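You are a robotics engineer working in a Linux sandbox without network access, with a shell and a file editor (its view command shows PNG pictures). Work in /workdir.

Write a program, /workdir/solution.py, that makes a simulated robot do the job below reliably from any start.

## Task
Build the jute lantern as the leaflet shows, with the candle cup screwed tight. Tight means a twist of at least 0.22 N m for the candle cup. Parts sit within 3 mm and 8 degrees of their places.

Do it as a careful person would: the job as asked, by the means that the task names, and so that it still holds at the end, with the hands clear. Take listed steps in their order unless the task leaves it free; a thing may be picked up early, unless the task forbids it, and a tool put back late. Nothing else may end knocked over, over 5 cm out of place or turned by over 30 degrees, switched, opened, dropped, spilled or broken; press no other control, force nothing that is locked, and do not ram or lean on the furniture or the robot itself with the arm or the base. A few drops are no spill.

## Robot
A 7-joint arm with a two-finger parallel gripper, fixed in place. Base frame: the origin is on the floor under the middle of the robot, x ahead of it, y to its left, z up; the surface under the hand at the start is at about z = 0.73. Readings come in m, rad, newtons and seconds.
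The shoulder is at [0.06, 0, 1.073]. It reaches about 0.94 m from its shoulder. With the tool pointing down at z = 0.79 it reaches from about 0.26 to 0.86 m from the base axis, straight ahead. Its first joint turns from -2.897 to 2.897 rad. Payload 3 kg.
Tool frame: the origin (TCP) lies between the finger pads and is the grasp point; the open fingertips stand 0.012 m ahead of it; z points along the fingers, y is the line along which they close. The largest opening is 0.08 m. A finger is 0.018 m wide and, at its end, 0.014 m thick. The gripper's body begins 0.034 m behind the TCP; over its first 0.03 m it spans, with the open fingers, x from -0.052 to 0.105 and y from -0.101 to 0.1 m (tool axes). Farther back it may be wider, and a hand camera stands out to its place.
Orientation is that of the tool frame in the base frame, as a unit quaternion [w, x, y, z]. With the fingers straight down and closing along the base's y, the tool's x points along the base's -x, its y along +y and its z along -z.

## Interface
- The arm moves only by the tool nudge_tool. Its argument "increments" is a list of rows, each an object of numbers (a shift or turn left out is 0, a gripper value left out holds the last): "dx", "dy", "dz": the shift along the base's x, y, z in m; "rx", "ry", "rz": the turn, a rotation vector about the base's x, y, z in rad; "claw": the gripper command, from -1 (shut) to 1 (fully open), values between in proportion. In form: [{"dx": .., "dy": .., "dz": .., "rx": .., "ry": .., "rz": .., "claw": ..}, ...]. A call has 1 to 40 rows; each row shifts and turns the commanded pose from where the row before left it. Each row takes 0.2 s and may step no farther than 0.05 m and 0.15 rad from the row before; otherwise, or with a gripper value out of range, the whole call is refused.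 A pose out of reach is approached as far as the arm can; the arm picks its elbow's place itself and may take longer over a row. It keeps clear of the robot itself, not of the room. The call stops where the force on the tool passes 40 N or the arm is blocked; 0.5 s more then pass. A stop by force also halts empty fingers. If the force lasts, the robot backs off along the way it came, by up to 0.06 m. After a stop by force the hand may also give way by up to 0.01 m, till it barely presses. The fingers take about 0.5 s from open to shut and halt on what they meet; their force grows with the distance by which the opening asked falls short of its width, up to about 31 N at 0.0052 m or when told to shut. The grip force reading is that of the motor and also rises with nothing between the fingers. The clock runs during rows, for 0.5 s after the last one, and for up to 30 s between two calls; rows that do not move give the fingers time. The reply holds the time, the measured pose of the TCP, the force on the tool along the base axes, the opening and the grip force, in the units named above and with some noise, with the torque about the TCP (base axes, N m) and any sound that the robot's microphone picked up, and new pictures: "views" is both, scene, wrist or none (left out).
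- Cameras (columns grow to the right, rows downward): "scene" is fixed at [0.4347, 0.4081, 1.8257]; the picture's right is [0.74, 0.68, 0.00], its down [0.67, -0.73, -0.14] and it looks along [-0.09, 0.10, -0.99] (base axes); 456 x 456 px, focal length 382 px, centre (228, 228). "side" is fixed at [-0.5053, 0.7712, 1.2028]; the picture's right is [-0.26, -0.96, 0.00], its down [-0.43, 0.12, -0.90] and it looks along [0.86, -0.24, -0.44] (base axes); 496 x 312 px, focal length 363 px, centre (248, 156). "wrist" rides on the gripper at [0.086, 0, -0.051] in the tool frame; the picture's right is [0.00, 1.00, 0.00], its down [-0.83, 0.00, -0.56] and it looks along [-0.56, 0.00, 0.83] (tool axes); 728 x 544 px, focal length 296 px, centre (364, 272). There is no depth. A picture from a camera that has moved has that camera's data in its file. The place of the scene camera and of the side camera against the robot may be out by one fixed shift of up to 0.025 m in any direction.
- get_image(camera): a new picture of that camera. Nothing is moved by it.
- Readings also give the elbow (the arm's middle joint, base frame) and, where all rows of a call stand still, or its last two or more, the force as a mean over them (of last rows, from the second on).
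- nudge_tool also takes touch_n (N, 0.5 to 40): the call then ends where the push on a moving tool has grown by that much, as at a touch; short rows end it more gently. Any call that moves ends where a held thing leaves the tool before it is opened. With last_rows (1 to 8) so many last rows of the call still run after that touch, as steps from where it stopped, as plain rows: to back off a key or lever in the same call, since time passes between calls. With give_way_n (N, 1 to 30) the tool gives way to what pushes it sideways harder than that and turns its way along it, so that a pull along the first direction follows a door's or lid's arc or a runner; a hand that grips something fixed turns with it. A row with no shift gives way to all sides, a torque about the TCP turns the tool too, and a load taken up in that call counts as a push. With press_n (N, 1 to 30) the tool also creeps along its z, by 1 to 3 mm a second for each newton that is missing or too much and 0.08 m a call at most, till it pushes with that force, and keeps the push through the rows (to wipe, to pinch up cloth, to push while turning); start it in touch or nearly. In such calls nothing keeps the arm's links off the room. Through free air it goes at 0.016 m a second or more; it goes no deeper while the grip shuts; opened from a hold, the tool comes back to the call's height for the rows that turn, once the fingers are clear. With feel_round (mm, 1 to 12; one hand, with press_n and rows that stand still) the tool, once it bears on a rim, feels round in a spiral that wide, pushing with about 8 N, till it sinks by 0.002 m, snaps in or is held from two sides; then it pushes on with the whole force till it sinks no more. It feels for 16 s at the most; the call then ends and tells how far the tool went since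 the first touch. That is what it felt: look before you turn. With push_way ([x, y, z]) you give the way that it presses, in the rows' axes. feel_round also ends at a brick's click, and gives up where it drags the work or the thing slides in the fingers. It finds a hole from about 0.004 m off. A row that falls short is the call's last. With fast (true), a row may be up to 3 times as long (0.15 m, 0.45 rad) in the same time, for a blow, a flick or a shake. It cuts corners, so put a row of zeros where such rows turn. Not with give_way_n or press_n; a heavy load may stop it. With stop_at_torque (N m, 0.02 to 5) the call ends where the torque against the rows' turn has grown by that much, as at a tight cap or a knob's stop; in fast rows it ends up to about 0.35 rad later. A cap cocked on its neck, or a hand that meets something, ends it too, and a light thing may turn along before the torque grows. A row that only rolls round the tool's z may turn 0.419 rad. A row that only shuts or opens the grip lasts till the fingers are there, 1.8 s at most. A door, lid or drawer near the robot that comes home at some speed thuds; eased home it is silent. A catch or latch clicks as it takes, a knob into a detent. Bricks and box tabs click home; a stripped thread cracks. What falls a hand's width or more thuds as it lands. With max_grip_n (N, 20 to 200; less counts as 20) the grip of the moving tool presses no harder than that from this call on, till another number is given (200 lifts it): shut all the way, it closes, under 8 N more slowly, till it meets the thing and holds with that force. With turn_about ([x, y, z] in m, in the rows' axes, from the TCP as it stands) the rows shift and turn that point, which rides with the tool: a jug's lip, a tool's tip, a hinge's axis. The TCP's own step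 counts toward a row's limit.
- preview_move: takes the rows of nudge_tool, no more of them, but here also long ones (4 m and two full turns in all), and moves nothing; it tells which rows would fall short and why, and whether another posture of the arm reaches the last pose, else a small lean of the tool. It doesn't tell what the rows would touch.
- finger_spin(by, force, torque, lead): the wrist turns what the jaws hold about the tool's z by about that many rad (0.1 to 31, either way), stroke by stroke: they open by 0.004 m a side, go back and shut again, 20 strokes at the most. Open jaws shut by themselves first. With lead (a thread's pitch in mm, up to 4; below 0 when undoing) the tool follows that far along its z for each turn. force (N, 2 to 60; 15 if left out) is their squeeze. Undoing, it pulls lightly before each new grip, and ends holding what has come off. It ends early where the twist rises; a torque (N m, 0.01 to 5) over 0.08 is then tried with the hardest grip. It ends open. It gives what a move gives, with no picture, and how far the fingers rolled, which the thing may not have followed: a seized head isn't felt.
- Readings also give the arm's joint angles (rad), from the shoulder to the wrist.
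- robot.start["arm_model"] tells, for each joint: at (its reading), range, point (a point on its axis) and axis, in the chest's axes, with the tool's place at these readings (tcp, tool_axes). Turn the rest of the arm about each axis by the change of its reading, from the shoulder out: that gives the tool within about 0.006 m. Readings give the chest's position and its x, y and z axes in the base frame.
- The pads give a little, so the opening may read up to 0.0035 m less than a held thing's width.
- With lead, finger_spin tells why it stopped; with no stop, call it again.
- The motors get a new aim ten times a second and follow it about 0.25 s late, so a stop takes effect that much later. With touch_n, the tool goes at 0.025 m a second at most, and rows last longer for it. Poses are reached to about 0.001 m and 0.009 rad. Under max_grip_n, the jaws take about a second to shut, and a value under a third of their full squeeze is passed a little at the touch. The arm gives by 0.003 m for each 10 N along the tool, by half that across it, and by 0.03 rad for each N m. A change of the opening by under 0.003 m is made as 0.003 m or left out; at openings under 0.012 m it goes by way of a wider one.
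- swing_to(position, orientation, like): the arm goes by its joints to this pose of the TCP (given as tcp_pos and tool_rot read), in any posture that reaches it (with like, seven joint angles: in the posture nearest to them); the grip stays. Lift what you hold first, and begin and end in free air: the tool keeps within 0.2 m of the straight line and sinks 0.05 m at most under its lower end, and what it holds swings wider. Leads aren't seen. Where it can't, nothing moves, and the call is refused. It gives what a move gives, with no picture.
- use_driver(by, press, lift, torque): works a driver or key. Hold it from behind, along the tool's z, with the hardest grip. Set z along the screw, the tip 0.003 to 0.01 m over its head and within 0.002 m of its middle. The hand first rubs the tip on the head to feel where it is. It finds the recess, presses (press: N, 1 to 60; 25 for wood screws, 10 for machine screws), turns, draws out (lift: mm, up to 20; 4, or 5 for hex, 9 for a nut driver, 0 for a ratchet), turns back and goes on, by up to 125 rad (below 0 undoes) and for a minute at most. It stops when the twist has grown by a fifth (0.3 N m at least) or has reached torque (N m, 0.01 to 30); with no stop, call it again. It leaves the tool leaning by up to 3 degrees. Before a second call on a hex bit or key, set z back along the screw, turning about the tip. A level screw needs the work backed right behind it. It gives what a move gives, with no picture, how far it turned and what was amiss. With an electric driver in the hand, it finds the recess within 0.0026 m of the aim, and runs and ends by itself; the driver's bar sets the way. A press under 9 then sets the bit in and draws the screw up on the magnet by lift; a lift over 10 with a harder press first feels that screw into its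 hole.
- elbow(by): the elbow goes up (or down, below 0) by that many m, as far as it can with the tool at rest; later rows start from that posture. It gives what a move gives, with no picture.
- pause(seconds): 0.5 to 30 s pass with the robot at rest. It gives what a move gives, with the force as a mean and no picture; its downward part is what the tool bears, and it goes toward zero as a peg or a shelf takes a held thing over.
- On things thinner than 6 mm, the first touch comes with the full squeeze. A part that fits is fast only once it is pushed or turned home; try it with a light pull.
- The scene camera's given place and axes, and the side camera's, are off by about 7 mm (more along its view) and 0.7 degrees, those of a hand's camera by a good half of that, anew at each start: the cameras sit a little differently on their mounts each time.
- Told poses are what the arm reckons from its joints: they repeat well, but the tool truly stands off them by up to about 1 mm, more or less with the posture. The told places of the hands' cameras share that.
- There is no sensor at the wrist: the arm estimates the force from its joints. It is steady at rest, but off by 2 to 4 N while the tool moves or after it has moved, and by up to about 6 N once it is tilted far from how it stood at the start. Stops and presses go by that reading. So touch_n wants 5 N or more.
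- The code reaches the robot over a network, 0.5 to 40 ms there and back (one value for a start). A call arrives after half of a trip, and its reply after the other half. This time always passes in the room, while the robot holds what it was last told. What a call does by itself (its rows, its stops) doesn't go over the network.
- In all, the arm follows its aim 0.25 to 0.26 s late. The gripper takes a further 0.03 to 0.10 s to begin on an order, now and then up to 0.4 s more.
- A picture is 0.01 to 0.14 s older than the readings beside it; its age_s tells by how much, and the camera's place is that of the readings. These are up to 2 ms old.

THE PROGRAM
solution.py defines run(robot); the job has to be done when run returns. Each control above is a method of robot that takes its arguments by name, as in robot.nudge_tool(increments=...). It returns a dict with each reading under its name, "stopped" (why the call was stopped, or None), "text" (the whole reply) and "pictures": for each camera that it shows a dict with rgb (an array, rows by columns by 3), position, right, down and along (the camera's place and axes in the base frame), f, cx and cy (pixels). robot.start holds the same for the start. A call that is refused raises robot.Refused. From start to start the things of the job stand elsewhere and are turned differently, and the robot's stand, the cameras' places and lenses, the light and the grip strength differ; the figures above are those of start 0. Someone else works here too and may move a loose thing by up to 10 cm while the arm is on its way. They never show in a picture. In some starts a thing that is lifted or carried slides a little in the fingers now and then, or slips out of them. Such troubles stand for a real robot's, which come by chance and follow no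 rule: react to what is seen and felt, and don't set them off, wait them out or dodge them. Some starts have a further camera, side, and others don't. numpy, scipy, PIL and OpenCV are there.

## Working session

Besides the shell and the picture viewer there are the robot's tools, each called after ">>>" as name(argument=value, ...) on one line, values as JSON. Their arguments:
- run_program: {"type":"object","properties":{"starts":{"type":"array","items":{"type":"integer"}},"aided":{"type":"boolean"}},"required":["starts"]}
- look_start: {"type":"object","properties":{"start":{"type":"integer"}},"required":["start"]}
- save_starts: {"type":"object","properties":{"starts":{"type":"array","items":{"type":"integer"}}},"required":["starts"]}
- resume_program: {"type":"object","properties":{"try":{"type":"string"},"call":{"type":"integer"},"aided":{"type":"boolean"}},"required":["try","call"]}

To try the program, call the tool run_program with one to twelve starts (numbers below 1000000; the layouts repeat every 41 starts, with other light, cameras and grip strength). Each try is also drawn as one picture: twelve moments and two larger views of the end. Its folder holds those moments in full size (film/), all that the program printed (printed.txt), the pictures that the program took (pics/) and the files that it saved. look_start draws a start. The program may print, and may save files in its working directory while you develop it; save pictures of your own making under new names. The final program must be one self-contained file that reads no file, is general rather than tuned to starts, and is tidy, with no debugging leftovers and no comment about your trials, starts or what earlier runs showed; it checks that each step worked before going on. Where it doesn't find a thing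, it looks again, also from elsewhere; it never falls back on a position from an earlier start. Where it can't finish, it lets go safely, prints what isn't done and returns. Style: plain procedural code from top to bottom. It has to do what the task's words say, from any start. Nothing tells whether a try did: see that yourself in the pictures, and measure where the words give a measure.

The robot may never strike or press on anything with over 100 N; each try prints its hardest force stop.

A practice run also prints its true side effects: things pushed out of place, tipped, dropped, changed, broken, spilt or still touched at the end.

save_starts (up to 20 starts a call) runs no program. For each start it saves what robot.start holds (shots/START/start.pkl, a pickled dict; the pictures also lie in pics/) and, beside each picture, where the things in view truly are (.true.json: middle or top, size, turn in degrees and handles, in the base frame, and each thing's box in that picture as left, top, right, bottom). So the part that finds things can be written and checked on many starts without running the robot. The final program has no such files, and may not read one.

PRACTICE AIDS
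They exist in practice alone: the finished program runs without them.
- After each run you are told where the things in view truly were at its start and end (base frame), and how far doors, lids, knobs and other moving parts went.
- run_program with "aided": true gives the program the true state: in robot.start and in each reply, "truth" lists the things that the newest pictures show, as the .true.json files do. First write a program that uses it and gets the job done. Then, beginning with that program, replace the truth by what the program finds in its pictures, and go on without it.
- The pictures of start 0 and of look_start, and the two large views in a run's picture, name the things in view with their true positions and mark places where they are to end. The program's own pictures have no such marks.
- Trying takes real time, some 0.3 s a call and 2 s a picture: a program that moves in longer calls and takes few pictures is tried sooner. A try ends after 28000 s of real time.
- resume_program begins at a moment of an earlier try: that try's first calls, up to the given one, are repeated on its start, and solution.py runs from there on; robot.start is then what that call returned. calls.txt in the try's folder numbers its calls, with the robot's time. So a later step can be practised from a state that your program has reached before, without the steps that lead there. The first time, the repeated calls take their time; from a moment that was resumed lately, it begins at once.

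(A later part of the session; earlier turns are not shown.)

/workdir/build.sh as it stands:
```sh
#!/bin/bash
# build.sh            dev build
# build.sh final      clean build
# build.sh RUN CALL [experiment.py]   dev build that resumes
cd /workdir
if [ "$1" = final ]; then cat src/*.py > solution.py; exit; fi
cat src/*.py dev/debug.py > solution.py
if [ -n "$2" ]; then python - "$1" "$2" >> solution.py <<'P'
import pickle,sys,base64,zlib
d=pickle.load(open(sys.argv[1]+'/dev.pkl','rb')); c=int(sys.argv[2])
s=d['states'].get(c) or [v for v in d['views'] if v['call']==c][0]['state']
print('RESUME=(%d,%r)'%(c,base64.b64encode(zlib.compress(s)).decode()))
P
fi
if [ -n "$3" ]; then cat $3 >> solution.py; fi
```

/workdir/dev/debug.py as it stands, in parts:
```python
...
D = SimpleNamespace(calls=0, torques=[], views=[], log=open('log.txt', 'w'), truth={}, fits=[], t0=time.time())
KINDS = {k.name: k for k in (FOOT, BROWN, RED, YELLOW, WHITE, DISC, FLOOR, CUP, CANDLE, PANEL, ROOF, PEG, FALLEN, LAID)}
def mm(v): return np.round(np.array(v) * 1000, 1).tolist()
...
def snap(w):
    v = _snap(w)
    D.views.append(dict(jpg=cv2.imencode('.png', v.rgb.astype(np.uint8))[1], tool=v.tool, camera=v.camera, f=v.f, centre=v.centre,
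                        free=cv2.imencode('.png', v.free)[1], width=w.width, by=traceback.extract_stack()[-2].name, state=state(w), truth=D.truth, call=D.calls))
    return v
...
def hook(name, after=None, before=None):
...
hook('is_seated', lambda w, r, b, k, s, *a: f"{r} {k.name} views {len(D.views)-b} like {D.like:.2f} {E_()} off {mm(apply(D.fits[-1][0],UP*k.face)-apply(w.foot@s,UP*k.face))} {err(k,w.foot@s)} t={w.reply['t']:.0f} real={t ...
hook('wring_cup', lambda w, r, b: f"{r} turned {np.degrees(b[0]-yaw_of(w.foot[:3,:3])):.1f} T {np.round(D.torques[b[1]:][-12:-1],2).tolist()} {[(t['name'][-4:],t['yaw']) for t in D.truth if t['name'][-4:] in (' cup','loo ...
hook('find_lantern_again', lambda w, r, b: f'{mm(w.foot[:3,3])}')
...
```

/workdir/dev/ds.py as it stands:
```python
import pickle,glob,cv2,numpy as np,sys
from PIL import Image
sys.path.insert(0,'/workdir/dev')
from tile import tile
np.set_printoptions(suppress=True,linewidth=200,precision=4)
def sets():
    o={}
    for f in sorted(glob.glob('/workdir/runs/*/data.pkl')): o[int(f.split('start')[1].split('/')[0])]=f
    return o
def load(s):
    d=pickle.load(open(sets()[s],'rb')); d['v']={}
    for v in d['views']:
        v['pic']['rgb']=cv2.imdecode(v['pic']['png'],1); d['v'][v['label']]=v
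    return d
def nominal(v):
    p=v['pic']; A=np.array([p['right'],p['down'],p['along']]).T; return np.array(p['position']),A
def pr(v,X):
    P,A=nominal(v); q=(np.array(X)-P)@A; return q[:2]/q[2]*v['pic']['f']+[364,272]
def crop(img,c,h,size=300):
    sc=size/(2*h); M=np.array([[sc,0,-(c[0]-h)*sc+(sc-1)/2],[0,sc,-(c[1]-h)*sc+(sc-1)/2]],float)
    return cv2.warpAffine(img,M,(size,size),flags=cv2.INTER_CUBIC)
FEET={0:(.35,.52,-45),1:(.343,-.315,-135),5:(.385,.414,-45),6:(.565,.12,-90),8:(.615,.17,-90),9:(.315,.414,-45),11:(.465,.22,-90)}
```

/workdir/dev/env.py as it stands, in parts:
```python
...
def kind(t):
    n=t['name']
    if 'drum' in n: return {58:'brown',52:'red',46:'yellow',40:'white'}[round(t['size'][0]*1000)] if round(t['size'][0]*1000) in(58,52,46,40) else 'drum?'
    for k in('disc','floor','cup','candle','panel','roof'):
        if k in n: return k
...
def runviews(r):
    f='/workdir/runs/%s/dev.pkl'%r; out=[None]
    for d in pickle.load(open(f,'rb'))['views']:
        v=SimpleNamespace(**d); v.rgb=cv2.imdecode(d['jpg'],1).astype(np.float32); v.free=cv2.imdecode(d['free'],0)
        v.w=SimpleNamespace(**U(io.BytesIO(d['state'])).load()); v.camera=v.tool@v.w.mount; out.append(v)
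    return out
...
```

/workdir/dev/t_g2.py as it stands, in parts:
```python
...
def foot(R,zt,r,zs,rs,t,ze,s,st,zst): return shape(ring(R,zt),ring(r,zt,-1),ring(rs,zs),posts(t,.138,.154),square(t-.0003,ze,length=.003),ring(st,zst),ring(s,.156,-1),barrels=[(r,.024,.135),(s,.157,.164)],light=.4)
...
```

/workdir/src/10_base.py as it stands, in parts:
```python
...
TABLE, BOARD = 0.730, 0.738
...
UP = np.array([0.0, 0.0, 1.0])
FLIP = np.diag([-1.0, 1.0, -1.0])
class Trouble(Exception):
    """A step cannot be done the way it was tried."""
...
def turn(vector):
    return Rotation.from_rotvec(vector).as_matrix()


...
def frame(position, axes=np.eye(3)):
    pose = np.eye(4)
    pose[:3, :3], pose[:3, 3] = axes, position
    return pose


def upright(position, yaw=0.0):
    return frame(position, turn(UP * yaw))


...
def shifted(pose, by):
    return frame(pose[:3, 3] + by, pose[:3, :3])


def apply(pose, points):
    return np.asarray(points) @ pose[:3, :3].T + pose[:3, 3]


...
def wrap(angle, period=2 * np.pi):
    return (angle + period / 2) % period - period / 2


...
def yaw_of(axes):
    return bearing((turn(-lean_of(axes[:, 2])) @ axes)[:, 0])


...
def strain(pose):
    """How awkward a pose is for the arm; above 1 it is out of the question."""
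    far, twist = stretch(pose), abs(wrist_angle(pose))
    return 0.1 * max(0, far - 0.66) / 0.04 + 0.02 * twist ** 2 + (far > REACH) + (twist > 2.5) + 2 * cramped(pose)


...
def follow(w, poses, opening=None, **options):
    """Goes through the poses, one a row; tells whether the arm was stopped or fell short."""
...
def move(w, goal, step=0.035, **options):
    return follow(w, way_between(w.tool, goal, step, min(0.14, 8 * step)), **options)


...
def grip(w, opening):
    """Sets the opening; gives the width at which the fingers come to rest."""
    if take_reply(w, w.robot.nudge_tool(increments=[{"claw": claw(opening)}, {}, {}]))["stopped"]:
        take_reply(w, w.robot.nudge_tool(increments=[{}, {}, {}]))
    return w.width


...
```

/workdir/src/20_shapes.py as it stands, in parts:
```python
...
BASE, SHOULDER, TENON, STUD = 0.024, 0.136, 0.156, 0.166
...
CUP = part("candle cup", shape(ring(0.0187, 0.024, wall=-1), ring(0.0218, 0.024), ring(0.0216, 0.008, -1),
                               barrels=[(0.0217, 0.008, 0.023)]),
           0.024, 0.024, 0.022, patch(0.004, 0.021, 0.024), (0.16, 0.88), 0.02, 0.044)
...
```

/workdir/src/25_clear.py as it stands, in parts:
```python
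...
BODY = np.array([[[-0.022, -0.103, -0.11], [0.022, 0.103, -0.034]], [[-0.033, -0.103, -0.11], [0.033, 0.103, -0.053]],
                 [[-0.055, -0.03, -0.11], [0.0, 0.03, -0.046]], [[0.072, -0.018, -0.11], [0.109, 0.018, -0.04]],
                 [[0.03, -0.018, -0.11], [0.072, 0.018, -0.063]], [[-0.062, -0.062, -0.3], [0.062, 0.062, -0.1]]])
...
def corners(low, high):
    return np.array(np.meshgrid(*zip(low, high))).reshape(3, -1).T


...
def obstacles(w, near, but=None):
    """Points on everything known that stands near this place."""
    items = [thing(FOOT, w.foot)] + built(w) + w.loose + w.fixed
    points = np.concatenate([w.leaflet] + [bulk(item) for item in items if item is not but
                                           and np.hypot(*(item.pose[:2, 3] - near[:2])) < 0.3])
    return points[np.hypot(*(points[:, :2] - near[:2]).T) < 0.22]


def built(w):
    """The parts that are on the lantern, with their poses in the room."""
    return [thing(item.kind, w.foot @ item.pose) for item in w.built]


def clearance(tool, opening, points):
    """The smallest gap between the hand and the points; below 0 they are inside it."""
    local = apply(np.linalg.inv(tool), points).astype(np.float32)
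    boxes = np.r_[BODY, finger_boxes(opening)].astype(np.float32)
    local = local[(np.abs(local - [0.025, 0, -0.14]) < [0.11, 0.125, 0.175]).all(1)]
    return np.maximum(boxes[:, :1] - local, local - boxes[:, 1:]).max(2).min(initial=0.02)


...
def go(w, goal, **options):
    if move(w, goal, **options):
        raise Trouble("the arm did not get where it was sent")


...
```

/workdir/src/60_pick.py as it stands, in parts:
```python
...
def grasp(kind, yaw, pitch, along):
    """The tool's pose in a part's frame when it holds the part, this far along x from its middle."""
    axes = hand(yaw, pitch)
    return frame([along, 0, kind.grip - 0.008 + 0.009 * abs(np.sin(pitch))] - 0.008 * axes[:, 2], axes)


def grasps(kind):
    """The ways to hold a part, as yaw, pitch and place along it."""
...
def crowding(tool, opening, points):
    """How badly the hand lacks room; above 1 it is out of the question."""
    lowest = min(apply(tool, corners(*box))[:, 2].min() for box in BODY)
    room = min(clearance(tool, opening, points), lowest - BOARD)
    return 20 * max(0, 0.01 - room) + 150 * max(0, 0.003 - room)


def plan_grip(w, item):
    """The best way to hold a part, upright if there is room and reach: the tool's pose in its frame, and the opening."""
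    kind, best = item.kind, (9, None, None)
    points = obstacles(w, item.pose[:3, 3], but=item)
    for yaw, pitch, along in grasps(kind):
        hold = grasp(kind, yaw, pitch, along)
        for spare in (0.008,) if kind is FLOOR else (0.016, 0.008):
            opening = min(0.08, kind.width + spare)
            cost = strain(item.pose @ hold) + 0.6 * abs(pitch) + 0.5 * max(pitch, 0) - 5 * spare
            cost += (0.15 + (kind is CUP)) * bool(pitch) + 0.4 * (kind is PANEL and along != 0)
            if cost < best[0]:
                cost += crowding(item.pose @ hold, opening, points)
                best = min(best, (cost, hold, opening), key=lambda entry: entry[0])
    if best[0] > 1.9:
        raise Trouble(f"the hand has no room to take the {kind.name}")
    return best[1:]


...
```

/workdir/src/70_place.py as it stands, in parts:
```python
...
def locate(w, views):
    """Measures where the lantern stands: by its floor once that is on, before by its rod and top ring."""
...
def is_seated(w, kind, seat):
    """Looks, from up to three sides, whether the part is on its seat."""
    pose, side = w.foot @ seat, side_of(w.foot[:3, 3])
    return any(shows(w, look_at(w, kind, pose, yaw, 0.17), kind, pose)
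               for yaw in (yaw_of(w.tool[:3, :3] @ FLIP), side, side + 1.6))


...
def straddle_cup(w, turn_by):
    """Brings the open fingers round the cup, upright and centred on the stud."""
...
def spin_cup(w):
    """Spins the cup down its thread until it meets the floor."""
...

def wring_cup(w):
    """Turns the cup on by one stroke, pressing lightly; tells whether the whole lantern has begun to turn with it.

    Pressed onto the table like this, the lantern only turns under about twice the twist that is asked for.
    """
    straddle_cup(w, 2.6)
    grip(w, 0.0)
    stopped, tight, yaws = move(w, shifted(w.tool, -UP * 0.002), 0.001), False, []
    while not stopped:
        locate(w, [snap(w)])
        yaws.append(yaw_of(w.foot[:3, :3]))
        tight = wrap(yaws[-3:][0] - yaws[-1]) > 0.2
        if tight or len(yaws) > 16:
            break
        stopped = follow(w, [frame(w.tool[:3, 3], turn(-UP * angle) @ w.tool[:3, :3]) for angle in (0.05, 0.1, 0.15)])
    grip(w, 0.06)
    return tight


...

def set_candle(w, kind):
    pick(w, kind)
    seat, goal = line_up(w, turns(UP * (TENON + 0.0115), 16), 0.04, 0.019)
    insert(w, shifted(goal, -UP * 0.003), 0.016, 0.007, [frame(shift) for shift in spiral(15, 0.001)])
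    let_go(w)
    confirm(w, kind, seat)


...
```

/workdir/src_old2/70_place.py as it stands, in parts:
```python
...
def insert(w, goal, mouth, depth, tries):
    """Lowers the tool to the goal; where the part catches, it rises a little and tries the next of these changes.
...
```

```bash
cd /workdir && cut -c1-250 runs/053_start60/log.txt; uptime
```

```text
[298 v0] ===== 10 candle cup
[300 v1] locate e=0.85 top [464.6, 69.2, 886.2] moved [-0.5, 0.0, 0.1] yaw -1.5 lean [-0.06 -0.04]
[302 v1] finger_spin {'by': 6.3, 'force': 20, 'torque': 0.2, 'lead': 1.0} None [0.4641, 0.0701, 0.9065] 6.301 [-0.94 -0.24  1.18  2.68  0.41  0.59  2.06]
[304 v1] finger_spin {'by': 6.3, 'force': 20, 'torque': 0.2, 'lead': 1.0} None [0.4653, 0.0695, 0.9064] 6.301 [-0.92 -0.22  1.14  2.67  0.4   0.6  -0.42]
[306 v1] finger_spin {'by': 6.3, 'force': 20, 'torque': 0.2, 'lead': 1.0} None [0.4649, 0.0697, 0.9067] 6.301 [-0.95 -0.25  1.18  2.67  0.41  0.6   2.07]
[308 v1] finger_spin {'by': 6.3, 'force': 20, 'torque': 0.2, 'lead': 1.0} None [0.4653, 0.0695, 0.9057] 6.301 [-0.92 -0.22  1.14  2.68  0.39  0.59 -0.41]
[312 v2] locate e=0.79 top [465.9, 69.4, 886.7] moved [1.2, 0.2, 0.5] yaw -0.8 lean [-0.04 -0.03]
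[345 v18] wring_cup False turned -0.5 T [0.04, -0.08, -0.09, -0.07, -0.14, -0.05, -0.06, -0.08, -0.09, -0.07, -0.1] [('loor', -1.0), (' cup', 15.0), ('foot', -90.0)] j [-0.9 -0.2  1.1  2.7  0.4  0.6 -0.5]
[374 v31] wring_cup True turned 18.3 T [-0.09, 0.01, -0.03, 0.31, 0.39, 0.32, 0.22, 0.55, 0.54, 0.38, 0.43] [('loor', -19.0), (' cup', -77.0), ('foot', -108.0)] j [-0.8 -0.2  1.   2.7  0.3  0.6 -1. ]
[377 v32] is_seated True candle cup views 1 like 0.99 e=0.79 off [0.3, 0.2, 0.9] err [-0.6, -1.5, -0.3] yaw 0.0 t=690 real=770
[377 v32] ===== 11 candle
[382 v34] examine candle e=0.58 at [428.7, -368.8, 737.9] lean 0.0 err [-1.3, -0.8, 0.4] yaw 0.0 pitch 0 open 0.052 wrist -0.0 room 20.0
[388 v35] take e=0.74 bias [-1.3, 0.2, 1.5] width 35.0 f 34.2 inhand [-0.8, 0.2, 33.5] j [-1.2  0.5  0.4  2.3 -0.4  0.4 -0.5]
[394 v37] check_grip e=0.65 n=1 slide [-0.1, 0.1, 0.5] twist [-0. -0.  0.] err [-0.4, -0.9, 0.1] yaw 0.0
[394 v37] locate e=0.86 top [464.6, 68.6, 886.3] moved [0.2, 0.1, 0.5] yaw -19.3 lean [-0.04 -0.08]
[398 v37]   stop  [0.4645, 0.0679, 0.9307] [0.6, 1.5, -1.9] 0.0341
[398 v37] insert calls 2 off [0.4, -0.0, 2.4] F [0.6, 1.5, -1.9]
[402 v38] is_seated True candle views 1 like 0.99 e=0.55 off [0.7, 0.1, -1.4] err [-0.5, -1.4, 0.3] yaw -0.0 t=731 real=808
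 22:40:51 up 20:56,  0 users,  load average: 0.00, 0.00, 0.00
```

```bash
cd /workdir && python - <<'E'
def sub(f,a,b):
    s=open(f).read(); assert s.count(a)==1,(f,a,s.count(a)); open(f,'w').write(s.replace(a,b))
L='src/70_place.py'
s=open(L).read(); a=s.index('def wring_cup'); b=s.index('def set_candle')
s=s[:a]+'''def wring_cup(w, start):
    """Turns the cup on by one stroke, pressing lightly; tells whether the whole lantern has turned along with it.

    Pressed onto the table like this, the lantern only turns under about twice the twist that is asked for.
    """
    straddle_cup(w, 2.6)
    grip(w, 0.0)
    stopped = move(w, shifted(w.tool, -UP * 0.002), 0.001)
    for count in range(17):
        locate(w, [snap(w)])
        tight = wrap(start - yaw_of(w.foot[:3, :3])) > 0.24
        if tight or stopped or count == 16:
            break
        stopped = follow(w, [frame(w.tool[:3, 3], turn(-UP * angle) @ w.tool[:3, :3]) for angle in (0.05, 0.1, 0.15)])
    grip(w, 0.06)
    return tight


def tighten_cup(w, kind):
    spin_cup(w)
    locate(w, [snap(w)])
    start, seat = yaw_of(w.foot[:3, :3]), upright(UP * TENON)
    tight = any(wring_cup(w, start) for _ in range(5))
    go(w, shifted(w.tool, UP * 0.035), step=0.01)
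    if not (tight and is_seated(w, kind, seat)):
        raise Trouble("the candle cup does not come tight")
    w.built[-1].pose = seat


'''+s[b:]
open(L,'w').write(s)
s=open('dev/debug.py').read()
s=s.replace("hook('wring_cup', lambda w, r, b:","hook('wring_cup', lambda w, r, b, s:").replace("lambda w: (yaw_of(w.foot[:3,:3]), len(D.torques))","lambda w, s: (s, len(D.torques))")
open('dev/debug.py','w').write(s)
E
cat > dev/t_room.py <<'E'
import sys; sys.path.insert(0,'/workdir/dev')
from env import *
V=runviews(sys.argv[1]); v=V[int(sys.argv[2])]; w=v.w; k=KINDS[sys.argv[3]]
item=min([i for i in w.loose if i.kind is k],key=lambda i:np.linalg.norm(i.pose[:2,3]-v.tool[:2,3]))
print([(i.kind.name,mm(i.pose[:3,3]),round(np.degrees(yaw_of(i.pose[:3,:3])))) for i in w.loose+w.fixed if np.linalg.norm(i.pose[:2,3]-item.pose[:2,3])<.2])
pts=obstacles(w,item.pose[:3,3],but=item); R=[]
for yaw,pitch,along in grasps(k):
    h=grasp(k,yaw,pitch,along); t=item.pose@h
    R.append((pitch,round(np.degrees(yaw_of(t[:3,:3]@FLIP))),round(strain(t),2),round(1000*float(clearance(t,k.width+.008,pts)),1),round(1000*(min(apply(t, corners(*box))[:, 2].min() for box in BODY)-BOARD),1)))
for p in sorted(set(r[0] for r in R)):
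    print(p,[r[1:] for r in sorted([r for r in R if r[0]==p],key=lambda r:-r[3])[:5]])
E
python dev/t_room.py 052_start52 54 candle | sed 's/np.float64//g'; python dev/t_room.py 052_start52 16 "candle cup" | sed 's/np.float64//g'
```

```text
[('roof', [332.5, -191.4, 740.1], 7), ('candle', [479.5, -101.6, 737.6], 0), ('panel', [521.5, -132.1, 738.7], 94), ('panel', [571.9, -129.1, 738.3], 94), ('panel', [512.6, 7.7, 738.1], 93), ('panel', [563.6, 10.1, 737.8], 93)]
-0.65 [(-180, (3.13), 20.0, (36.4)), (-165, (1.16), 16.7, (36.1)), (165, (2.11), 11.8, (36.2)), (-149, (1.19), 11.2, (36.2)), (150, (2.08), -2.6, (36.2))]
-0.5 [(-180, (1.13), 17.5, (46.7)), (-165, (1.16), 15.3, (46.4)), (165, (0.11), 7.3, (46.5)), (-150, (1.19), 6.7, (46.5)), (150, (0.08), -5.1, (46.4))]
-0.35 [(-165, (1.16), 8.5, (56.2)), (-180, (1.13), 8.2, (56.5)), (165, (0.11), 3.7, (56.3)), (-150, (1.19), 1.3, (55.7)), (104, (0.03), -1.1, (54.5))]
-0.2 [(-180, (1.13), 9.9, (62.1)), (-165, (1.16), 7.3, (60.7)), (165, (0.11), -0.7, (61.3)), (-150, (1.19), -5.0, (59.6)), (120, (0.05), -5.6, (58.4))]
0 [(-165, (1.16), -3.9, (64.6)), (-60, (0.05), -7.0, (62.0)), (135, (0.06), -8.6, (62.8)), (-45, (0.04), -8.6, (62.8)), (0, (0.01), -8.7, (66.0))]
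0.2 [(0, (0.01), 2.9, (46.2)), (15, (0.0), 2.0, (46.2)), (-15, (0.01), -0.7, (46.2)), (30, (0.0), -5.0, (46.7)), (-60, (0.05), -5.6, (48.3))]
0.35 [(0, (0.01), 12.8, (29.7)), (15, (0.0), 10.1, (29.8)), (-15, (0.01), 3.7, (29.7)), (30, (0.0), 1.3, (30.3)), (-76, (0.07), -1.1, (33.3))]
0.5 [(0, (0.01), 12.4, (13.1)), (-15, (0.01), 7.3, (13.1)), (30, (0.0), 0.3, (13.7)), (15, (0.0), 0.2, (13.2)), (-30, (0.02), -5.1, (13.4))]
[('candle cup', [455.2, 29.3, 739.4], 0), ('candle', [479.2, -101.6, 738.5], 0), ('panel', [521.5, -132.1, 738.7], 94), ('panel', [571.9, -129.1, 738.3], 94), ('panel', [512.6, 7.7, 738.1], 93), ('panel', [563.6, 10.1, 737.8], 93)]
-0.65 [(180, (2.1), 20.0, (29.5)), (165, (2.08), 19.3, (29.6)), (-165, (3.13), 14.2, (29.3)), (-135, (1.19), 4.6, (28.8)), (-150, (3.16), 4.2, (29.1))]
-0.5 [(180, (2.1), 9.0, (39.7)), (-165, (3.13), 7.6, (39.5)), (135, (0.04), 6.8, (39.4)), (165, (2.08), 6.8, (39.8)), (150, (0.06), 5.9, (39.6))]
-0.35 [(120, (0.03), 2.3, (47.6)), (135, (0.04), -0.8, (48.0)), (-150, (1.16), -2.4, (47.7)), (150, (0.06), -3.1, (48.4)), (165, (0.08), -3.5, (48.8))]
-0.2 [(-150, (1.16), -0.4, (51.3)), (-165, (1.13), -0.8, (51.6)), (180, (0.1), -0.9, (52.1)), (165, (0.08), -6.2, (52.3)), (120, (0.03), -6.6, (51.2))]
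0 [(0, (0.02), -2.7, (54.7)), (-30, (0.04), -4.8, (54.6)), (15, (0.01), -5.2, (54.4)), (-15, (0.03), -6.1, (55.0)), (150, (0.06), -6.6, (54.6))]
0.2 [(0, (0.02), 8.4, (42.2)), (15, (0.01), 4.2, (41.9)), (-15, (0.03), 4.0, (42.2)), (-45, (0.06), 2.5, (41.9)), (-30, (0.04), 0.6, (42.1))]
0.35 [(0, (0.02), 16.0, (25.8)), (-15, (0.03), 11.6, (25.9)), (15, (0.01), 11.1, (25.6)), (-30, (0.04), 8.3, (25.8)), (-45, (0.06), 7.1, (25.5))]
0.5 [(0, (2.02), 20.0, (9.2)), (-15, (2.03), 18.6, (9.3)), (15, (2.01), 13.5, (9.0)), (-45, (0.06), 6.8, (8.9)), (-30, (0.04), 5.9, (9.1))]
```

```bash
cd /workdir && grep -h "examine candle cup" runs/0[2-5]*/log.txt | grep -o "pitch.*" | sort | uniq -c | sort -k3,3n -k9,9n | head -40; grep -H "examine candle cup" runs/0[1-5]*/log.txt | grep -v "pitch 0 " | cut -c1-200; echo; grep -H "examine" runs/0[3-5]*/log.txt | awk '$NF<4' | sed 's/runs.//; s/.log.txt:/ /; s/at .*pitch/pitch/' | cut -c1-120
```

```text
      1 pitch 0 open 0.060 wrist -0.9 room -2.0
      1 pitch 0 open 0.060 wrist -0.9 room -1.0
      1 pitch 0 open 0.060 wrist -0.6 room 0.800000011920929
      1 pitch 0 open 0.060 wrist -0.6 room 1.2000000476837158
      1 pitch 0 open 0.060 wrist -0.4 room 1.7000000476837158
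      1 pitch 0 open 0.060 wrist -0.3 room 3.5
      1 pitch 0 open 0.060 wrist -0.4 room 5.5
      2 pitch 0 open 0.060 wrist -0.6 room 6.0
      1 pitch 0 open 0.060 wrist -0.6 room 6.099999904632568
      2 pitch 0 open 0.060 wrist -0.6 room 6.300000190734863
      1 pitch 0 open 0.060 wrist -0.9 room 6.800000190734863
      1 pitch 0 open 0.060 wrist -0.6 room 10.100000381469727
      1 pitch 0 open 0.060 wrist 0.0 room 10.100000381469727
      1 pitch 0 open 0.060 wrist 0.0 room 10.300000190734863
      1 pitch 0 open 0.060 wrist -0.6 room 10.399999618530273
      1 pitch 0 open 0.060 wrist 0.0 room 10.399999618530273
      1 pitch 0 open 0.060 wrist -0.6 room 10.5
      1 pitch 0 open 0.060 wrist 0.1 room 10.5
      2 pitch 0 open 0.060 wrist -0.8 room 10.699999809265137
      1 pitch 0 open 0.060 wrist -0.8 room 10.899999618530273
      1 pitch 0 open 0.060 wrist -0.2 room 12.100000381469727
      1 pitch 0 open 0.060 wrist -0.4 room 12.600000381469727
      1 pitch 0 open 0.060 wrist -0.0 room 13.199999809265137
      1 pitch 0 open 0.060 wrist -0.0 room 13.300000190734863
      1 pitch 0 open 0.060 wrist -0.0 room 13.5
      1 pitch 0 open 0.060 wrist -0.0 room 20.0
      3 pitch 0 open 0.060 wrist 0.0 room 20.0
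      1 pitch 11 open 0.060 wrist -0.7 room 3.299999952316284
      1 pitch 11 open 0.060 wrist -0.7 room 3.5
      1 pitch 11 open 0.060 wrist 2.5 room 5.599999904632568
      1 pitch 20 open 0.060 wrist -0.9 room 5.099999904632568
      1 pitch 20 open 0.060 wrist -0.9 room 5.199999809265137
      1 pitch 20 open 0.060 wrist -0.8 room 6.900000095367432
      1 pitch 20 open 0.060 wrist -0.8 room 7.300000190734863
runs/026_start3/log.txt:[447 v113] examine candle cup e=0.69 at [475.9, 322.8, 738.1] lean 0.0 err [-0.1, -0.2, 0.1] yaw 0.0 pitch 11 open 0.060 wrist -0.7 room 3.299999952316284
runs/027_start3/log.txt:[421 v102] examine candle cup e=0.54 at [476.6, 322.8, 738.5] lean 0.0 err [0.6, -0.2, 0.5] yaw 0.0 pitch 11 open 0.060 wrist 2.5 room 5.599999904632568
runs/030_start8/log.txt:[283 v73] examine candle cup e=0.68 at [615.8, -14.5, 737.7] lean 0.0 err [0.8, 0.5, -0.3] yaw 0.0 pitch 20 open 0.060 wrist -0.8 room 6.900000095367432
runs/031_start15/log.txt:[290 v76] examine candle cup e=0.75 at [618.2, -116.0, 738.8] lean 0.0 err [-0.8, 0.0, 0.8] yaw -0.0 pitch 20 open 0.060 wrist -0.9 room 5.199999809265137
runs/032_start3/log.txt:[39 v14] examine candle cup e=0.73 at [475.9, 322.8, 738.6] lean 0.0 err [-0.1, -0.2, 0.6] yaw 0.0 pitch 11 open 0.060 wrist -0.7 room 3.5
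runs/033_start15/log.txt:[82 v28] examine candle cup e=0.76 at [619.0, -116.2, 738.3] lean 0.0 err [-0.0, -0.2, 0.3] yaw -0.0 pitch 20 open 0.060 wrist -0.9 room 5.099999904632568
runs/033_start8/log.txt:[81 v28] examine candle cup e=0.77 at [615.9, -14.6, 738.1] lean 0.0 err [0.9, 0.4, 0.1] yaw -0.0 pitch 20 open 0.060 wrist -0.8 room 7.300000190734863

030_start10 [263 v67] examine candle cup e=0.73 pitch 0 open 0.060 wrist -0.4 room 1.7000000476837158
030_start6 [472 v115] TROUBLE in examine the candle is not where it was seen last fit 0.14
030_start6 [500 v123] examine candle e=0.70 pitch 11 open 0.052 wrist 2.3 room 3.799999952316284
030_start8 [115 v31] TROUBLE in examine the walnut disc is not where it was seen last fit 0.03
030_start9 [127 v31] TROUBLE in examine the walnut disc is not where it was seen last fit 0.01
031_start11 [280 v70] examine candle cup e=0.79 pitch 0 open 0.060 wrist -0.9 room -1.0
031_start15 [143 v37] TROUBLE in examine the yellow drum is not where it was seen last fit 0.58
031_start16 [269 v70] examine candle cup e=0.70 pitch 0 open 0.060 wrist -0.3 room 3.5
031_start17 [294 v70] examine candle cup e=0.79 pitch 0 open 0.060 wrist -0.6 room 1.2000000476837158
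031_start17 [355 v85] examine candle e=0.61 pitch 0 open 0.052 wrist -0.1 room 3.299999952316284
032_start2 [81 v24] examine panel e=0.62 pitch 29 open 0.015 wrist 0.8 room -2.200000047683716
032_start2 [138 v38] TROUBLE in examine the red drum is not where it was seen last fit 0.02
032_start3 [39 v14] examine candle cup e=0.73 pitch 11 open 0.060 wrist -0.7 room 3.5
033_start1 [133 v40] TROUBLE in examine the candle is not where it was seen last fit 0.13
033_start2 [235 v65] examine panel e=0.63 pitch 0 open 0.023 wrist 1.1 room -5.300000190734863
034_start1 [349 v24] examine fallen panel e=0.73 pitch 0 open 0.080 wrist 1.5 room -0.6000000238418579
034_start1 [402 v39] examine fallen panel e=0.67 pitch 0 open 0.080 wrist 1.5 room -0.5
034_start1 [454 v54] examine fallen panel e=0.64 pitch 0 open 0.080 wrist 1.5 room 0.699999988079071
034_start1 [506 v69] examine fallen panel e=0.70 pitch 0 open 0.080 wrist 1.5 room -1.100000023841858
034_start1 [612 v97] TROUBLE in examine the hand has no room to take the fallen panel last fit 0.66
034_start1 [658 v112] examine fallen panel e=0.75 pitch 11 open 0.080 wrist 1.5 room 1.600000023841858
034_start1 [713 v127] examine fallen panel e=0.77 pitch 0 open 0.080 wrist 1.5 room -2.0
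036_start12 [225 v21] TROUBLE in examine the panel does not look right from close by last fit 0.25
036_start12 [247 v29] TROUBLE in examine the panel is not where it was seen last fit 0.2
036_start12 [271 v38] TROUBLE in examine the panel does not look right from close by last fit 0.25
036_start12 [323 v56] TROUBLE in examine the panel does not look right from close by last fit 0.24
036_start12 [348 v65] TROUBLE in examine the panel does not look right from close by last fit 0.22
037_start12 [285 v35] examine fallen panel e=0.72 pitch 0 open 0.080 wrist 0.4 room 3.5999999046325684
037_start12 [315 v42] examine fallen panel e=0.70 pitch 0 open 0.080 wrist 0.4 room 1.899999976158142
038_start12 [285 v2] examine fallen panel e=0.73 pitch 0 open 0.080 wrist 0.4 room 3.5999999046325684
039_start12 [285 v2] examine fallen panel e=0.71 pitch 0 open 0.080 wrist 0.4 room 3.5999999046325684
039_start12 [322 v8] TROUBLE in examine the panel does not look right from close by last fit 0.21
039_start12 [385 v21] TROUBLE in examine the panel does not look right from close by last fit 0.25
042_start12 [297 v6] examine fallen panel e=0.71 pitch 0 open 0.080 wrist 0.4 room 3.5999999046325684
043_start52 [472 v132] TROUBLE in examine the floor does not look right from close by last fit 0.19
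043_start52 [542 v155] examine floor e=0.96 pitch 29 open 0.036 wrist 1.6 room 3.5
043_start52 [621 v178] examine floor e=0.94 pitch 29 open 0.036 wrist 1.6 room 3.299999952316284
043_start52 [696 v201] examine floor e=0.96 pitch 29 open 0.036 wrist 1.6 room 3.4000000953674316
043_start52 [771 v224] TROUBLE in examine the floor does not look right from close by last fit 0.27
043_start52 [841 v247] examine floor e=0.96 pitch 29 open 0.036 wrist 1.6 room 3.0999999046325684
043_start58 [266 v70] TROUBLE in examine the white drum does not look right from close by last fit 0.14
043_start58 [307 v83] TROUBLE in examine the hand has no room to take the white drum last fit 0.14
043_start58 [353 v98] TROUBLE in examine the white drum does not look right from close by last fit 0.2
043_start58 [493 v133] examine candle cup e=0.64 pitch 0 open 0.060 wrist -0.6 room 0.800000011920929
052_start52 [372 v16] examine candle cup e=0.78 pitch 0 open 0.060 wrist -0.9 room -2.0
052_start52 [476 v54] examine candle e=0.55 pitch 11 open 0.052 wrist -0.6 room -2.0999999046325684
```

```bash
cd /workdir && python - <<'E'
def sub(f,a,b):
    s=open(f).read(); assert s.count(a)==1,(f,a,s.count(a)); open(f,'w').write(s.replace(a,b))
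P='src/60_pick.py'
sub(P,"cost += (0.15 + (kind is CUP)) * bool(pitch) + 0.4","cost += 0.15 * bool(pitch) + 0.4")
sub(P,"return 20 * max(0, 0.01 - room) + 150 * max(0, 0.003 - room)","return 30 * max(0, 0.01 - room) + 130 * max(0, 0.003 - room)")
E
rm -rf src_old4; cp -r src src_old4; ./build.sh
```

```text
(no output)
```

>>> run_program(starts=[58,42,44,49,53,56], aided=true)

```text
start 58: the program ran to its end; ended at 1047 s after 586 calls; force stops 0; side effects: none; picture: runs/054_start58/film.png
truly, at the start (base frame, m): wound drum middle [0.597, 0.4, 0.749], turned 63.0 degrees; walnut disc middle [0.335, 0.508, 0.743], turned -92.0 degrees; wound drum middle [0.398, 0.452, 0.749], turned -6.0 degrees; walnut disc middle [0.353, 0.56, 0.743], turned -47.0 degrees; wound drum middle [0.599, 0.506, 0.748], turned 14.0 degrees; walnut disc middle [0.451, 0.543, 0.743], turned -164.0 degrees; wound drum middle [0.398, 0.384, 0.747], turned -126.0 degrees; slotted lantern floor middle [0.311, -0.107, 0.748], turned -87.0 degrees; battery candle middle [0.458, -0.322, 0.764], turned -153.0 degrees; wound shade panel middle [0.496, -0.109, 0.783], turned -87.0 degrees; wound shade panel middle [0.546, -0.107, 0.783], turned -87.0 degrees; wound shade panel middle [0.502, -0.249, 0.783], turned -87.0 degrees; wound shade panel middle [0.552, -0.246, 0.783], turned -87.0 degrees; lantern roof middle [0.349, -0.317, 0.756], turned 0.0 degrees; candle cup middle [0.436, -0.089, 0.75], turned -165.0 degrees; lantern foot middle [0.465, 0.12, 0.813], turned -90.0 degrees
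truly, at the end (base frame, m): wound drum middle [0.464, 0.12, 0.765], turned 19.0 degrees; walnut disc middle [0.463, 0.119, 0.781], turned -157.0 degrees; wound drum middle [0.464, 0.119, 0.797], turned -72.0 degrees; walnut disc middle [0.463, 0.12, 0.843], turned -177.0 degrees; wound drum middle [0.464, 0.119, 0.828], turned -29.0 degrees; walnut disc middle [0.463, 0.119, 0.813], turned 106.0 degrees; wound drum middle [0.464, 0.12, 0.857], turned -170.0 degrees; slotted lantern floor middle [0.464, 0.12, 0.876], turned -24.0 degrees; battery candle middle [0.464, 0.119, 0.924], turned -95.0 degrees; wound shade panel middle [0.424, 0.137, 0.917], turned -114.0 degrees; wound shade panel middle [0.446, 0.08, 0.917], turned 156.0 degrees; wound shade panel middle [0.503, 0.102, 0.917], turned -114.0 degrees; wound shade panel middle [0.481, 0.159, 0.917], turned -24.0 degrees; lantern roof middle [0.464, 0.12, 0.97], turned 66.0 degrees; candle cup middle [0.464, 0.12, 0.898], turned 29.0 degrees; lantern foot middle [0.464, 0.12, 0.813], turned -111.0 degrees
Setback: the walnut disc is not where it was seen.
Setback: the walnut disc slipped out of the fingers.
The lantern is built.

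start 42: the program ran to its end; ended at 900 s after 514 calls; force stops 0; side effects: none; picture: runs/054_start42/film.png
truly, at the start (base frame, m): wound drum middle [0.477, -0.231, 0.749], turned -126.0 degrees; walnut disc middle [0.475, 0.016, 0.743], turned 58.0 degrees; wound drum middle [0.569, 0.065, 0.749], turned -155.0 degrees; walnut disc middle [0.481, -0.115, 0.743], turned 91.0 degrees; wound drum middle [0.668, -0.109, 0.748], turned 89.0 degrees; walnut disc middle [0.425, -0.07, 0.743], turned 60.0 degrees; wound drum middle [0.504, -0.047, 0.747], turned -61.0 degrees; slotted lantern floor middle [0.105, -0.387, 0.748], turned -54.0 degrees; battery candle middle [0.184, -0.473, 0.764], turned 21.0 degrees; wound shade panel middle [0.215, -0.499, 0.783], turned -133.0 degrees; wound shade panel middle [0.252, -0.533, 0.783], turned -133.0 degrees; wound shade panel middle [0.12, -0.602, 0.783], turned -133.0 degrees; wound shade panel middle [0.157, -0.636, 0.783], turned -133.0 degrees; lantern roof middle [-0.055, -0.514, 0.756], turned 147.0 degrees; candle cup middle [0.028, -0.599, 0.75], turned -34.0 degrees; lantern foot middle [0.343, -0.315, 0.813], turned -135.0 degrees
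truly, at the end (base frame, m): wound drum middle [0.343, -0.315, 0.765], turned -161.0 degrees; walnut disc middle [0.343, -0.315, 0.813], turned -24.0 degrees; wound drum middle [0.342, -0.314, 0.797], turned 123.0 degrees; walnut disc middle [0.343, -0.315, 0.781], turned 32.0 degrees; wound drum middle [0.343, -0.315, 0.828], turned 52.0 degrees; walnut disc middle [0.343, -0.315, 0.843], turned 23.0 degrees; wound drum middle [0.343, -0.315, 0.857], turned -120.0 degrees; slotted lantern floor middle [0.343, -0.315, 0.876], turned -57.0 degrees; battery candle middle [0.343, -0.315, 0.924], turned 53.0 degrees; wound shade panel middle [0.38, -0.291, 0.917], turned 123.0 degrees; wound shade panel middle [0.367, -0.351, 0.917], turned -147.0 degrees; wound shade panel middle [0.307, -0.338, 0.917], turned 123.0 degrees; wound shade panel middle [0.322, -0.28, 0.917], turned -147.0 degrees; lantern roof middle [0.344, -0.314, 0.97], turned -147.0 degrees; candle cup middle [0.343, -0.315, 0.898], turned 132.0 degrees; lantern foot middle [0.343, -0.315, 0.813], turned -149.0 degrees
The lantern is built.

start 44: the program ran to its end; ended at 991 s after 561 calls; force stops 0; side effects: none; picture: runs/054_start44/film.png
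truly, at the start (base frame, m): wound drum middle [0.283, 0.632, 0.749], turned 68.0 degrees; walnut disc middle [-0.066, 0.667, 0.743], turned 173.0 degrees; wound drum middle [0.023, 0.7, 0.749], turned -43.0 degrees; walnut disc middle [0.13, 0.561, 0.743], turned 4.0 degrees; wound drum middle [0.076, 0.759, 0.748], turned -43.0 degrees; walnut disc middle [0.08, 0.524, 0.743], turned -151.0 degrees; wound drum middle [0.077, 0.639, 0.747], turned 11.0 degrees; slotted lantern floor middle [0.392, 0.219, 0.748], turned 145.0 degrees; battery candle middle [0.612, 0.173, 0.764], turned 83.0 degrees; wound shade panel middle [0.519, 0.35, 0.783], turned -45.0 degrees; wound shade panel middle [0.554, 0.385, 0.783], turned -45.0 degrees; wound shade panel middle [0.617, 0.25, 0.783], turned -45.0 degrees; wound shade panel middle [0.653, 0.285, 0.783], turned -45.0 degrees; lantern roof middle [0.512, 0.099, 0.756], turned -151.0 degrees; candle cup middle [0.476, 0.323, 0.75], turned -29.0 degrees; shade board middle [0.508, 0.24, 0.739], turned -45.0 degrees
truly, at the end (base frame, m): wound drum middle [0.349, 0.444, 0.765], turned 72.0 degrees; walnut disc middle [0.349, 0.444, 0.843], turned 109.0 degrees; wound drum middle [0.349, 0.445, 0.797], turned -61.0 degrees; walnut disc middle [0.349, 0.445, 0.781], turned 8.0 degrees; wound drum middle [0.349, 0.445, 0.828], turned -61.0 degrees; walnut disc middle [0.349, 0.445, 0.813], turned -169.0 degrees; wound drum middle [0.349, 0.444, 0.857], turned -30.0 degrees; slotted lantern floor middle [0.35, 0.445, 0.876], turned 117.0 degrees; battery candle middle [0.35, 0.446, 0.924], turned 132.0 degrees; wound shade panel middle [0.311, 0.426, 0.917], turned -63.0 degrees; wound shade panel middle [0.369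, 0.407, 0.917], turned -153.0 degrees; wound shade panel middle [0.386, 0.464, 0.917], turned -63.0 degrees; wound shade panel middle [0.33, 0.483, 0.917], turned -153.0 degrees; lantern roof middle [0.35, 0.447, 0.97], turned -63.0 degrees; candle cup middle [0.349, 0.444, 0.898], turned 164.0 degrees; lantern foot middle [0.349, 0.444, 0.813], turned -63.0 degrees
Setback: the fingers did not close on the yellow drum.
The lantern is built.

start 49: the program ran to its end; ended at 884 s after 534 calls; force stops 0; side effects: none; picture: runs/054_start49/film.png
truly, at the start (base frame, m): wound drum middle [0.413, 0.423, 0.748], turned 157.0 degrees; walnut disc middle [0.503, 0.506, 0.743], turned 46.0 degrees; wound drum middle [0.613, 0.481, 0.749], turned 77.0 degrees; walnut disc middle [0.496, 0.592, 0.743], turned -32.0 degrees; wound drum middle [0.417, 0.608, 0.745], turned 141.0 degrees; walnut disc middle [0.574, 0.582, 0.743], turned -101.0 degrees; wound drum middle [0.561, 0.354, 0.747], turned 85.0 degrees; slotted lantern floor middle [0.465, -0.062, 0.748], turned -76.0 degrees; battery candle middle [0.579, -0.137, 0.764], turned 84.0 degrees; wound shade panel middle [0.66, -0.044, 0.783], turned -89.0 degrees; wound shade panel middle [0.71, -0.044, 0.783], turned -89.0 degrees; wound shade panel middle [0.662, -0.184, 0.783], turned -89.0 degrees; wound shade panel middle [0.712, -0.184, 0.783], turned -89.0 degrees; lantern roof middle [0.555, -0.254, 0.756], turned -96.0 degrees; candle cup middle [0.615, -0.015, 0.75], turned 108.0 degrees; shade board middle [0.576, -0.115, 0.739], turned -89.0 degrees
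truly, at the end (base frame, m): wound drum middle [0.614, 0.171, 0.765], turned 135.0 degrees; walnut disc middle [0.614, 0.17, 0.781], turned 24.0 degrees; wound drum middle [0.614, 0.17, 0.797], turned 56.0 degrees; walnut disc middle [0.613, 0.171, 0.843], turned -77.0 degrees; wound drum middle [0.614, 0.17, 0.828], turned 97.0 degrees; walnut disc middle [0.614, 0.17, 0.813], turned -124.0 degrees; wound drum middle [0.614, 0.171, 0.857], turned 63.0 degrees; slotted lantern floor middle [0.614, 0.17, 0.876], turned -89.0 degrees; battery candle middle [0.579, -0.137, 0.764], turned 84.0 degrees; wound shade panel middle [0.66, -0.044, 0.783], turned -89.0 degrees; wound shade panel middle [0.71, -0.044, 0.783], turned -89.0 degrees; wound shade panel middle [0.662, -0.184, 0.783], turned -89.0 degrees; wound shade panel middle [0.712, -0.184, 0.783], turned -89.0 degrees; lantern roof middle [0.555, -0.254, 0.756], turned -96.0 degrees; candle cup middle [0.614, 0.171, 0.898], turned -11.0 degrees; lantern foot middle [0.614, 0.171, 0.813], turned -90.0 degrees
Setback: the candle cup does not come tight.
Setback: the arm did not get where it was sent.
Setback: the arm did not get where it was sent.
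Setback: the arm did not get where it was sent.
Setback: the arm did not get where it was sent.
Setback: the arm did not get where it was sent.
Setback: the arm did not get where it was sent.
Setback: the arm did not get where it was sent.
Not done: tighten the candle cup, put in the candle, slot in the panel, slot in the panel, slot in the panel, slot in the panel, put on the roof.

start 53: the program ran to its end; ended at 1066 s after 600 calls; force stops 0; side effects: none; picture: runs/054_start53/film.png
truly, at the start (base frame, m): wound drum middle [0.661, 0.392, 0.749], turned -30.0 degrees; walnut disc middle [0.52, 0.515, 0.743], turned -114.0 degrees; wound drum middle [0.556, 0.582, 0.749], turned 2.0 degrees; walnut disc middle [0.584, 0.485, 0.743], turned -28.0 degrees; wound drum middle [0.473, 0.591, 0.748], turned -114.0 degrees; walnut disc middle [0.5, 0.342, 0.743], turned -105.0 degrees; wound drum middle [0.558, 0.399, 0.747], turned -16.0 degrees; slotted lantern floor middle [0.562, -0.011, 0.748], turned -115.0 degrees; battery candle middle [0.57, -0.243, 0.764], turned 146.0 degrees; wound shade panel middle [0.676, -0.06, 0.783], turned -94.0 degrees; wound shade panel middle [0.726, -0.063, 0.783], turned -94.0 degrees; wound shade panel middle [0.666, -0.199, 0.783], turned -94.0 degrees; wound shade panel middle [0.716, -0.203, 0.783], turned -94.0 degrees; lantern roof middle [0.46, -0.172, 0.756], turned -100.0 degrees; candle cup middle [0.605, -0.125, 0.75], turned -173.0 degrees; drum board middle [0.592, 0.464, 0.737], turned -91.0 degrees
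truly, at the end (base frame, m): wound drum middle [0.614, 0.17, 0.765], turned -112.0 degrees; walnut disc middle [0.615, 0.17, 0.813], turned -152.0 degrees; wound drum middle [0.615, 0.17, 0.797], turned -71.0 degrees; walnut disc middle [0.615, 0.17, 0.843], turned -65.0 degrees; wound drum middle [0.615, 0.17, 0.828], turned -175.0 degrees; walnut disc middle [0.614, 0.17, 0.781], turned -142.0 degrees; wound drum middle [0.615, 0.171, 0.857], turned -8.0 degrees; slotted lantern floor middle [0.615, 0.17, 0.876], turned -107.0 degrees; battery candle middle [0.616, 0.171, 0.924], turned -163.0 degrees; wound shade panel middle [0.602, 0.129, 0.917], turned 163.0 degrees; wound shade panel middle [0.656, 0.157, 0.917], turned -108.0 degrees; wound shade panel middle [0.627, 0.209, 0.917], turned 163.0 degrees; wound shade panel middle [0.574, 0.183, 0.917], turned -107.0 degrees; lantern roof middle [0.615, 0.17, 0.97], turned -17.0 degrees; candle cup middle [0.615, 0.17, 0.898], turned 47.0 degrees; lantern foot middle [0.615, 0.17, 0.813], turned -105.0 degrees
Setback: the walnut disc slipped out of the fingers.
Setback: the walnut disc slipped out of the fingers.
The lantern is built.

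start 56: the program ran to its end; ended at 2018 s after 1032 calls; force stops 0; side effects: none; picture: runs/054_start56/film.png
truly, at the start (base frame, m): wound drum middle [0.59, 0.279, 0.749], turned 46.0 degrees; walnut disc middle [0.495, 0.362, 0.743], turned 178.0 degrees; wound drum middle [0.574, 0.435, 0.749], turned -110.0 degrees; walnut disc middle [0.492, 0.43, 0.743], turned 11.0 degrees; wound drum middle [0.695, 0.395, 0.748], turned -61.0 degrees; walnut disc middle [0.508, 0.304, 0.743], turned -143.0 degrees; wound drum middle [0.585, 0.357, 0.747], turned -87.0 degrees; slotted lantern floor middle [0.507, -0.059, 0.748], turned 178.0 degrees; battery candle middle [0.519, -0.149, 0.764], turned 122.0 degrees; wound shade panel middle [0.664, -0.105, 0.783], turned -92.0 degrees; wound shade panel middle [0.714, -0.107, 0.783], turned -92.0 degrees; wound shade panel middle [0.66, -0.245, 0.783], turned -92.0 degrees; wound shade panel middle [0.71, -0.247, 0.783], turned -92.0 degrees; lantern roof middle [0.573, -0.315, 0.756], turned -179.0 degrees; candle cup middle [0.619, -0.116, 0.75], turned -104.0 degrees; shade board middle [0.577, -0.173, 0.739], turned -92.0 degrees
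truly, at the end (base frame, m): wound drum middle [0.615, 0.12, 0.765], turned 6.0 degrees; walnut disc middle [0.615, 0.12, 0.843], turned 139.0 degrees; wound drum middle [0.616, 0.12, 0.797], turned -148.0 degrees; walnut disc middle [0.615, 0.12, 0.813], turned -3.0 degrees; wound drum middle [0.616, 0.12, 0.828], turned -100.0 degrees; walnut disc middle [0.615, 0.12, 0.781], turned 134.0 degrees; wound drum middle [0.616, 0.12, 0.857], turned -128.0 degrees; slotted lantern floor middle [0.616, 0.12, 0.876], turned 163.0 degrees; battery candle middle [0.616, 0.121, 0.924], turned 148.0 degrees; wound shade panel middle [0.628, 0.161, 0.917], turned 163.0 degrees; wound shade panel middle [0.575, 0.133, 0.917], turned -107.0 degrees; wound shade panel middle [0.699, -0.158, 0.776], turned -77.0 degrees; wound shade panel middle [0.605, 0.081, 0.917], turned 163.0 degrees; lantern roof middle [0.578, -0.313, 0.756], turned 180.0 degrees; candle cup middle [0.615, 0.12, 0.898], turned -92.0 degrees; shade board middle [0.592, -0.172, 0.739], turned -92.0 degrees
Setback: the white drum slipped out of the fingers.
Setback: the panel slipped out of the fingers.
Setback: the panel does not go in.
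Setback: the fingers touched something beside the fallen panel.
Setback: the panel does not go in.
Setback: the fingers did not close on the fallen panel.
Setback: the fingers touched something beside the fallen panel.
Setback: the panel does not go in.
Setback: the fingers touched something beside the fallen panel.
Setback: the fingers touched something beside the fallen panel.
Not done: slot in the panel, put on the roof.
```

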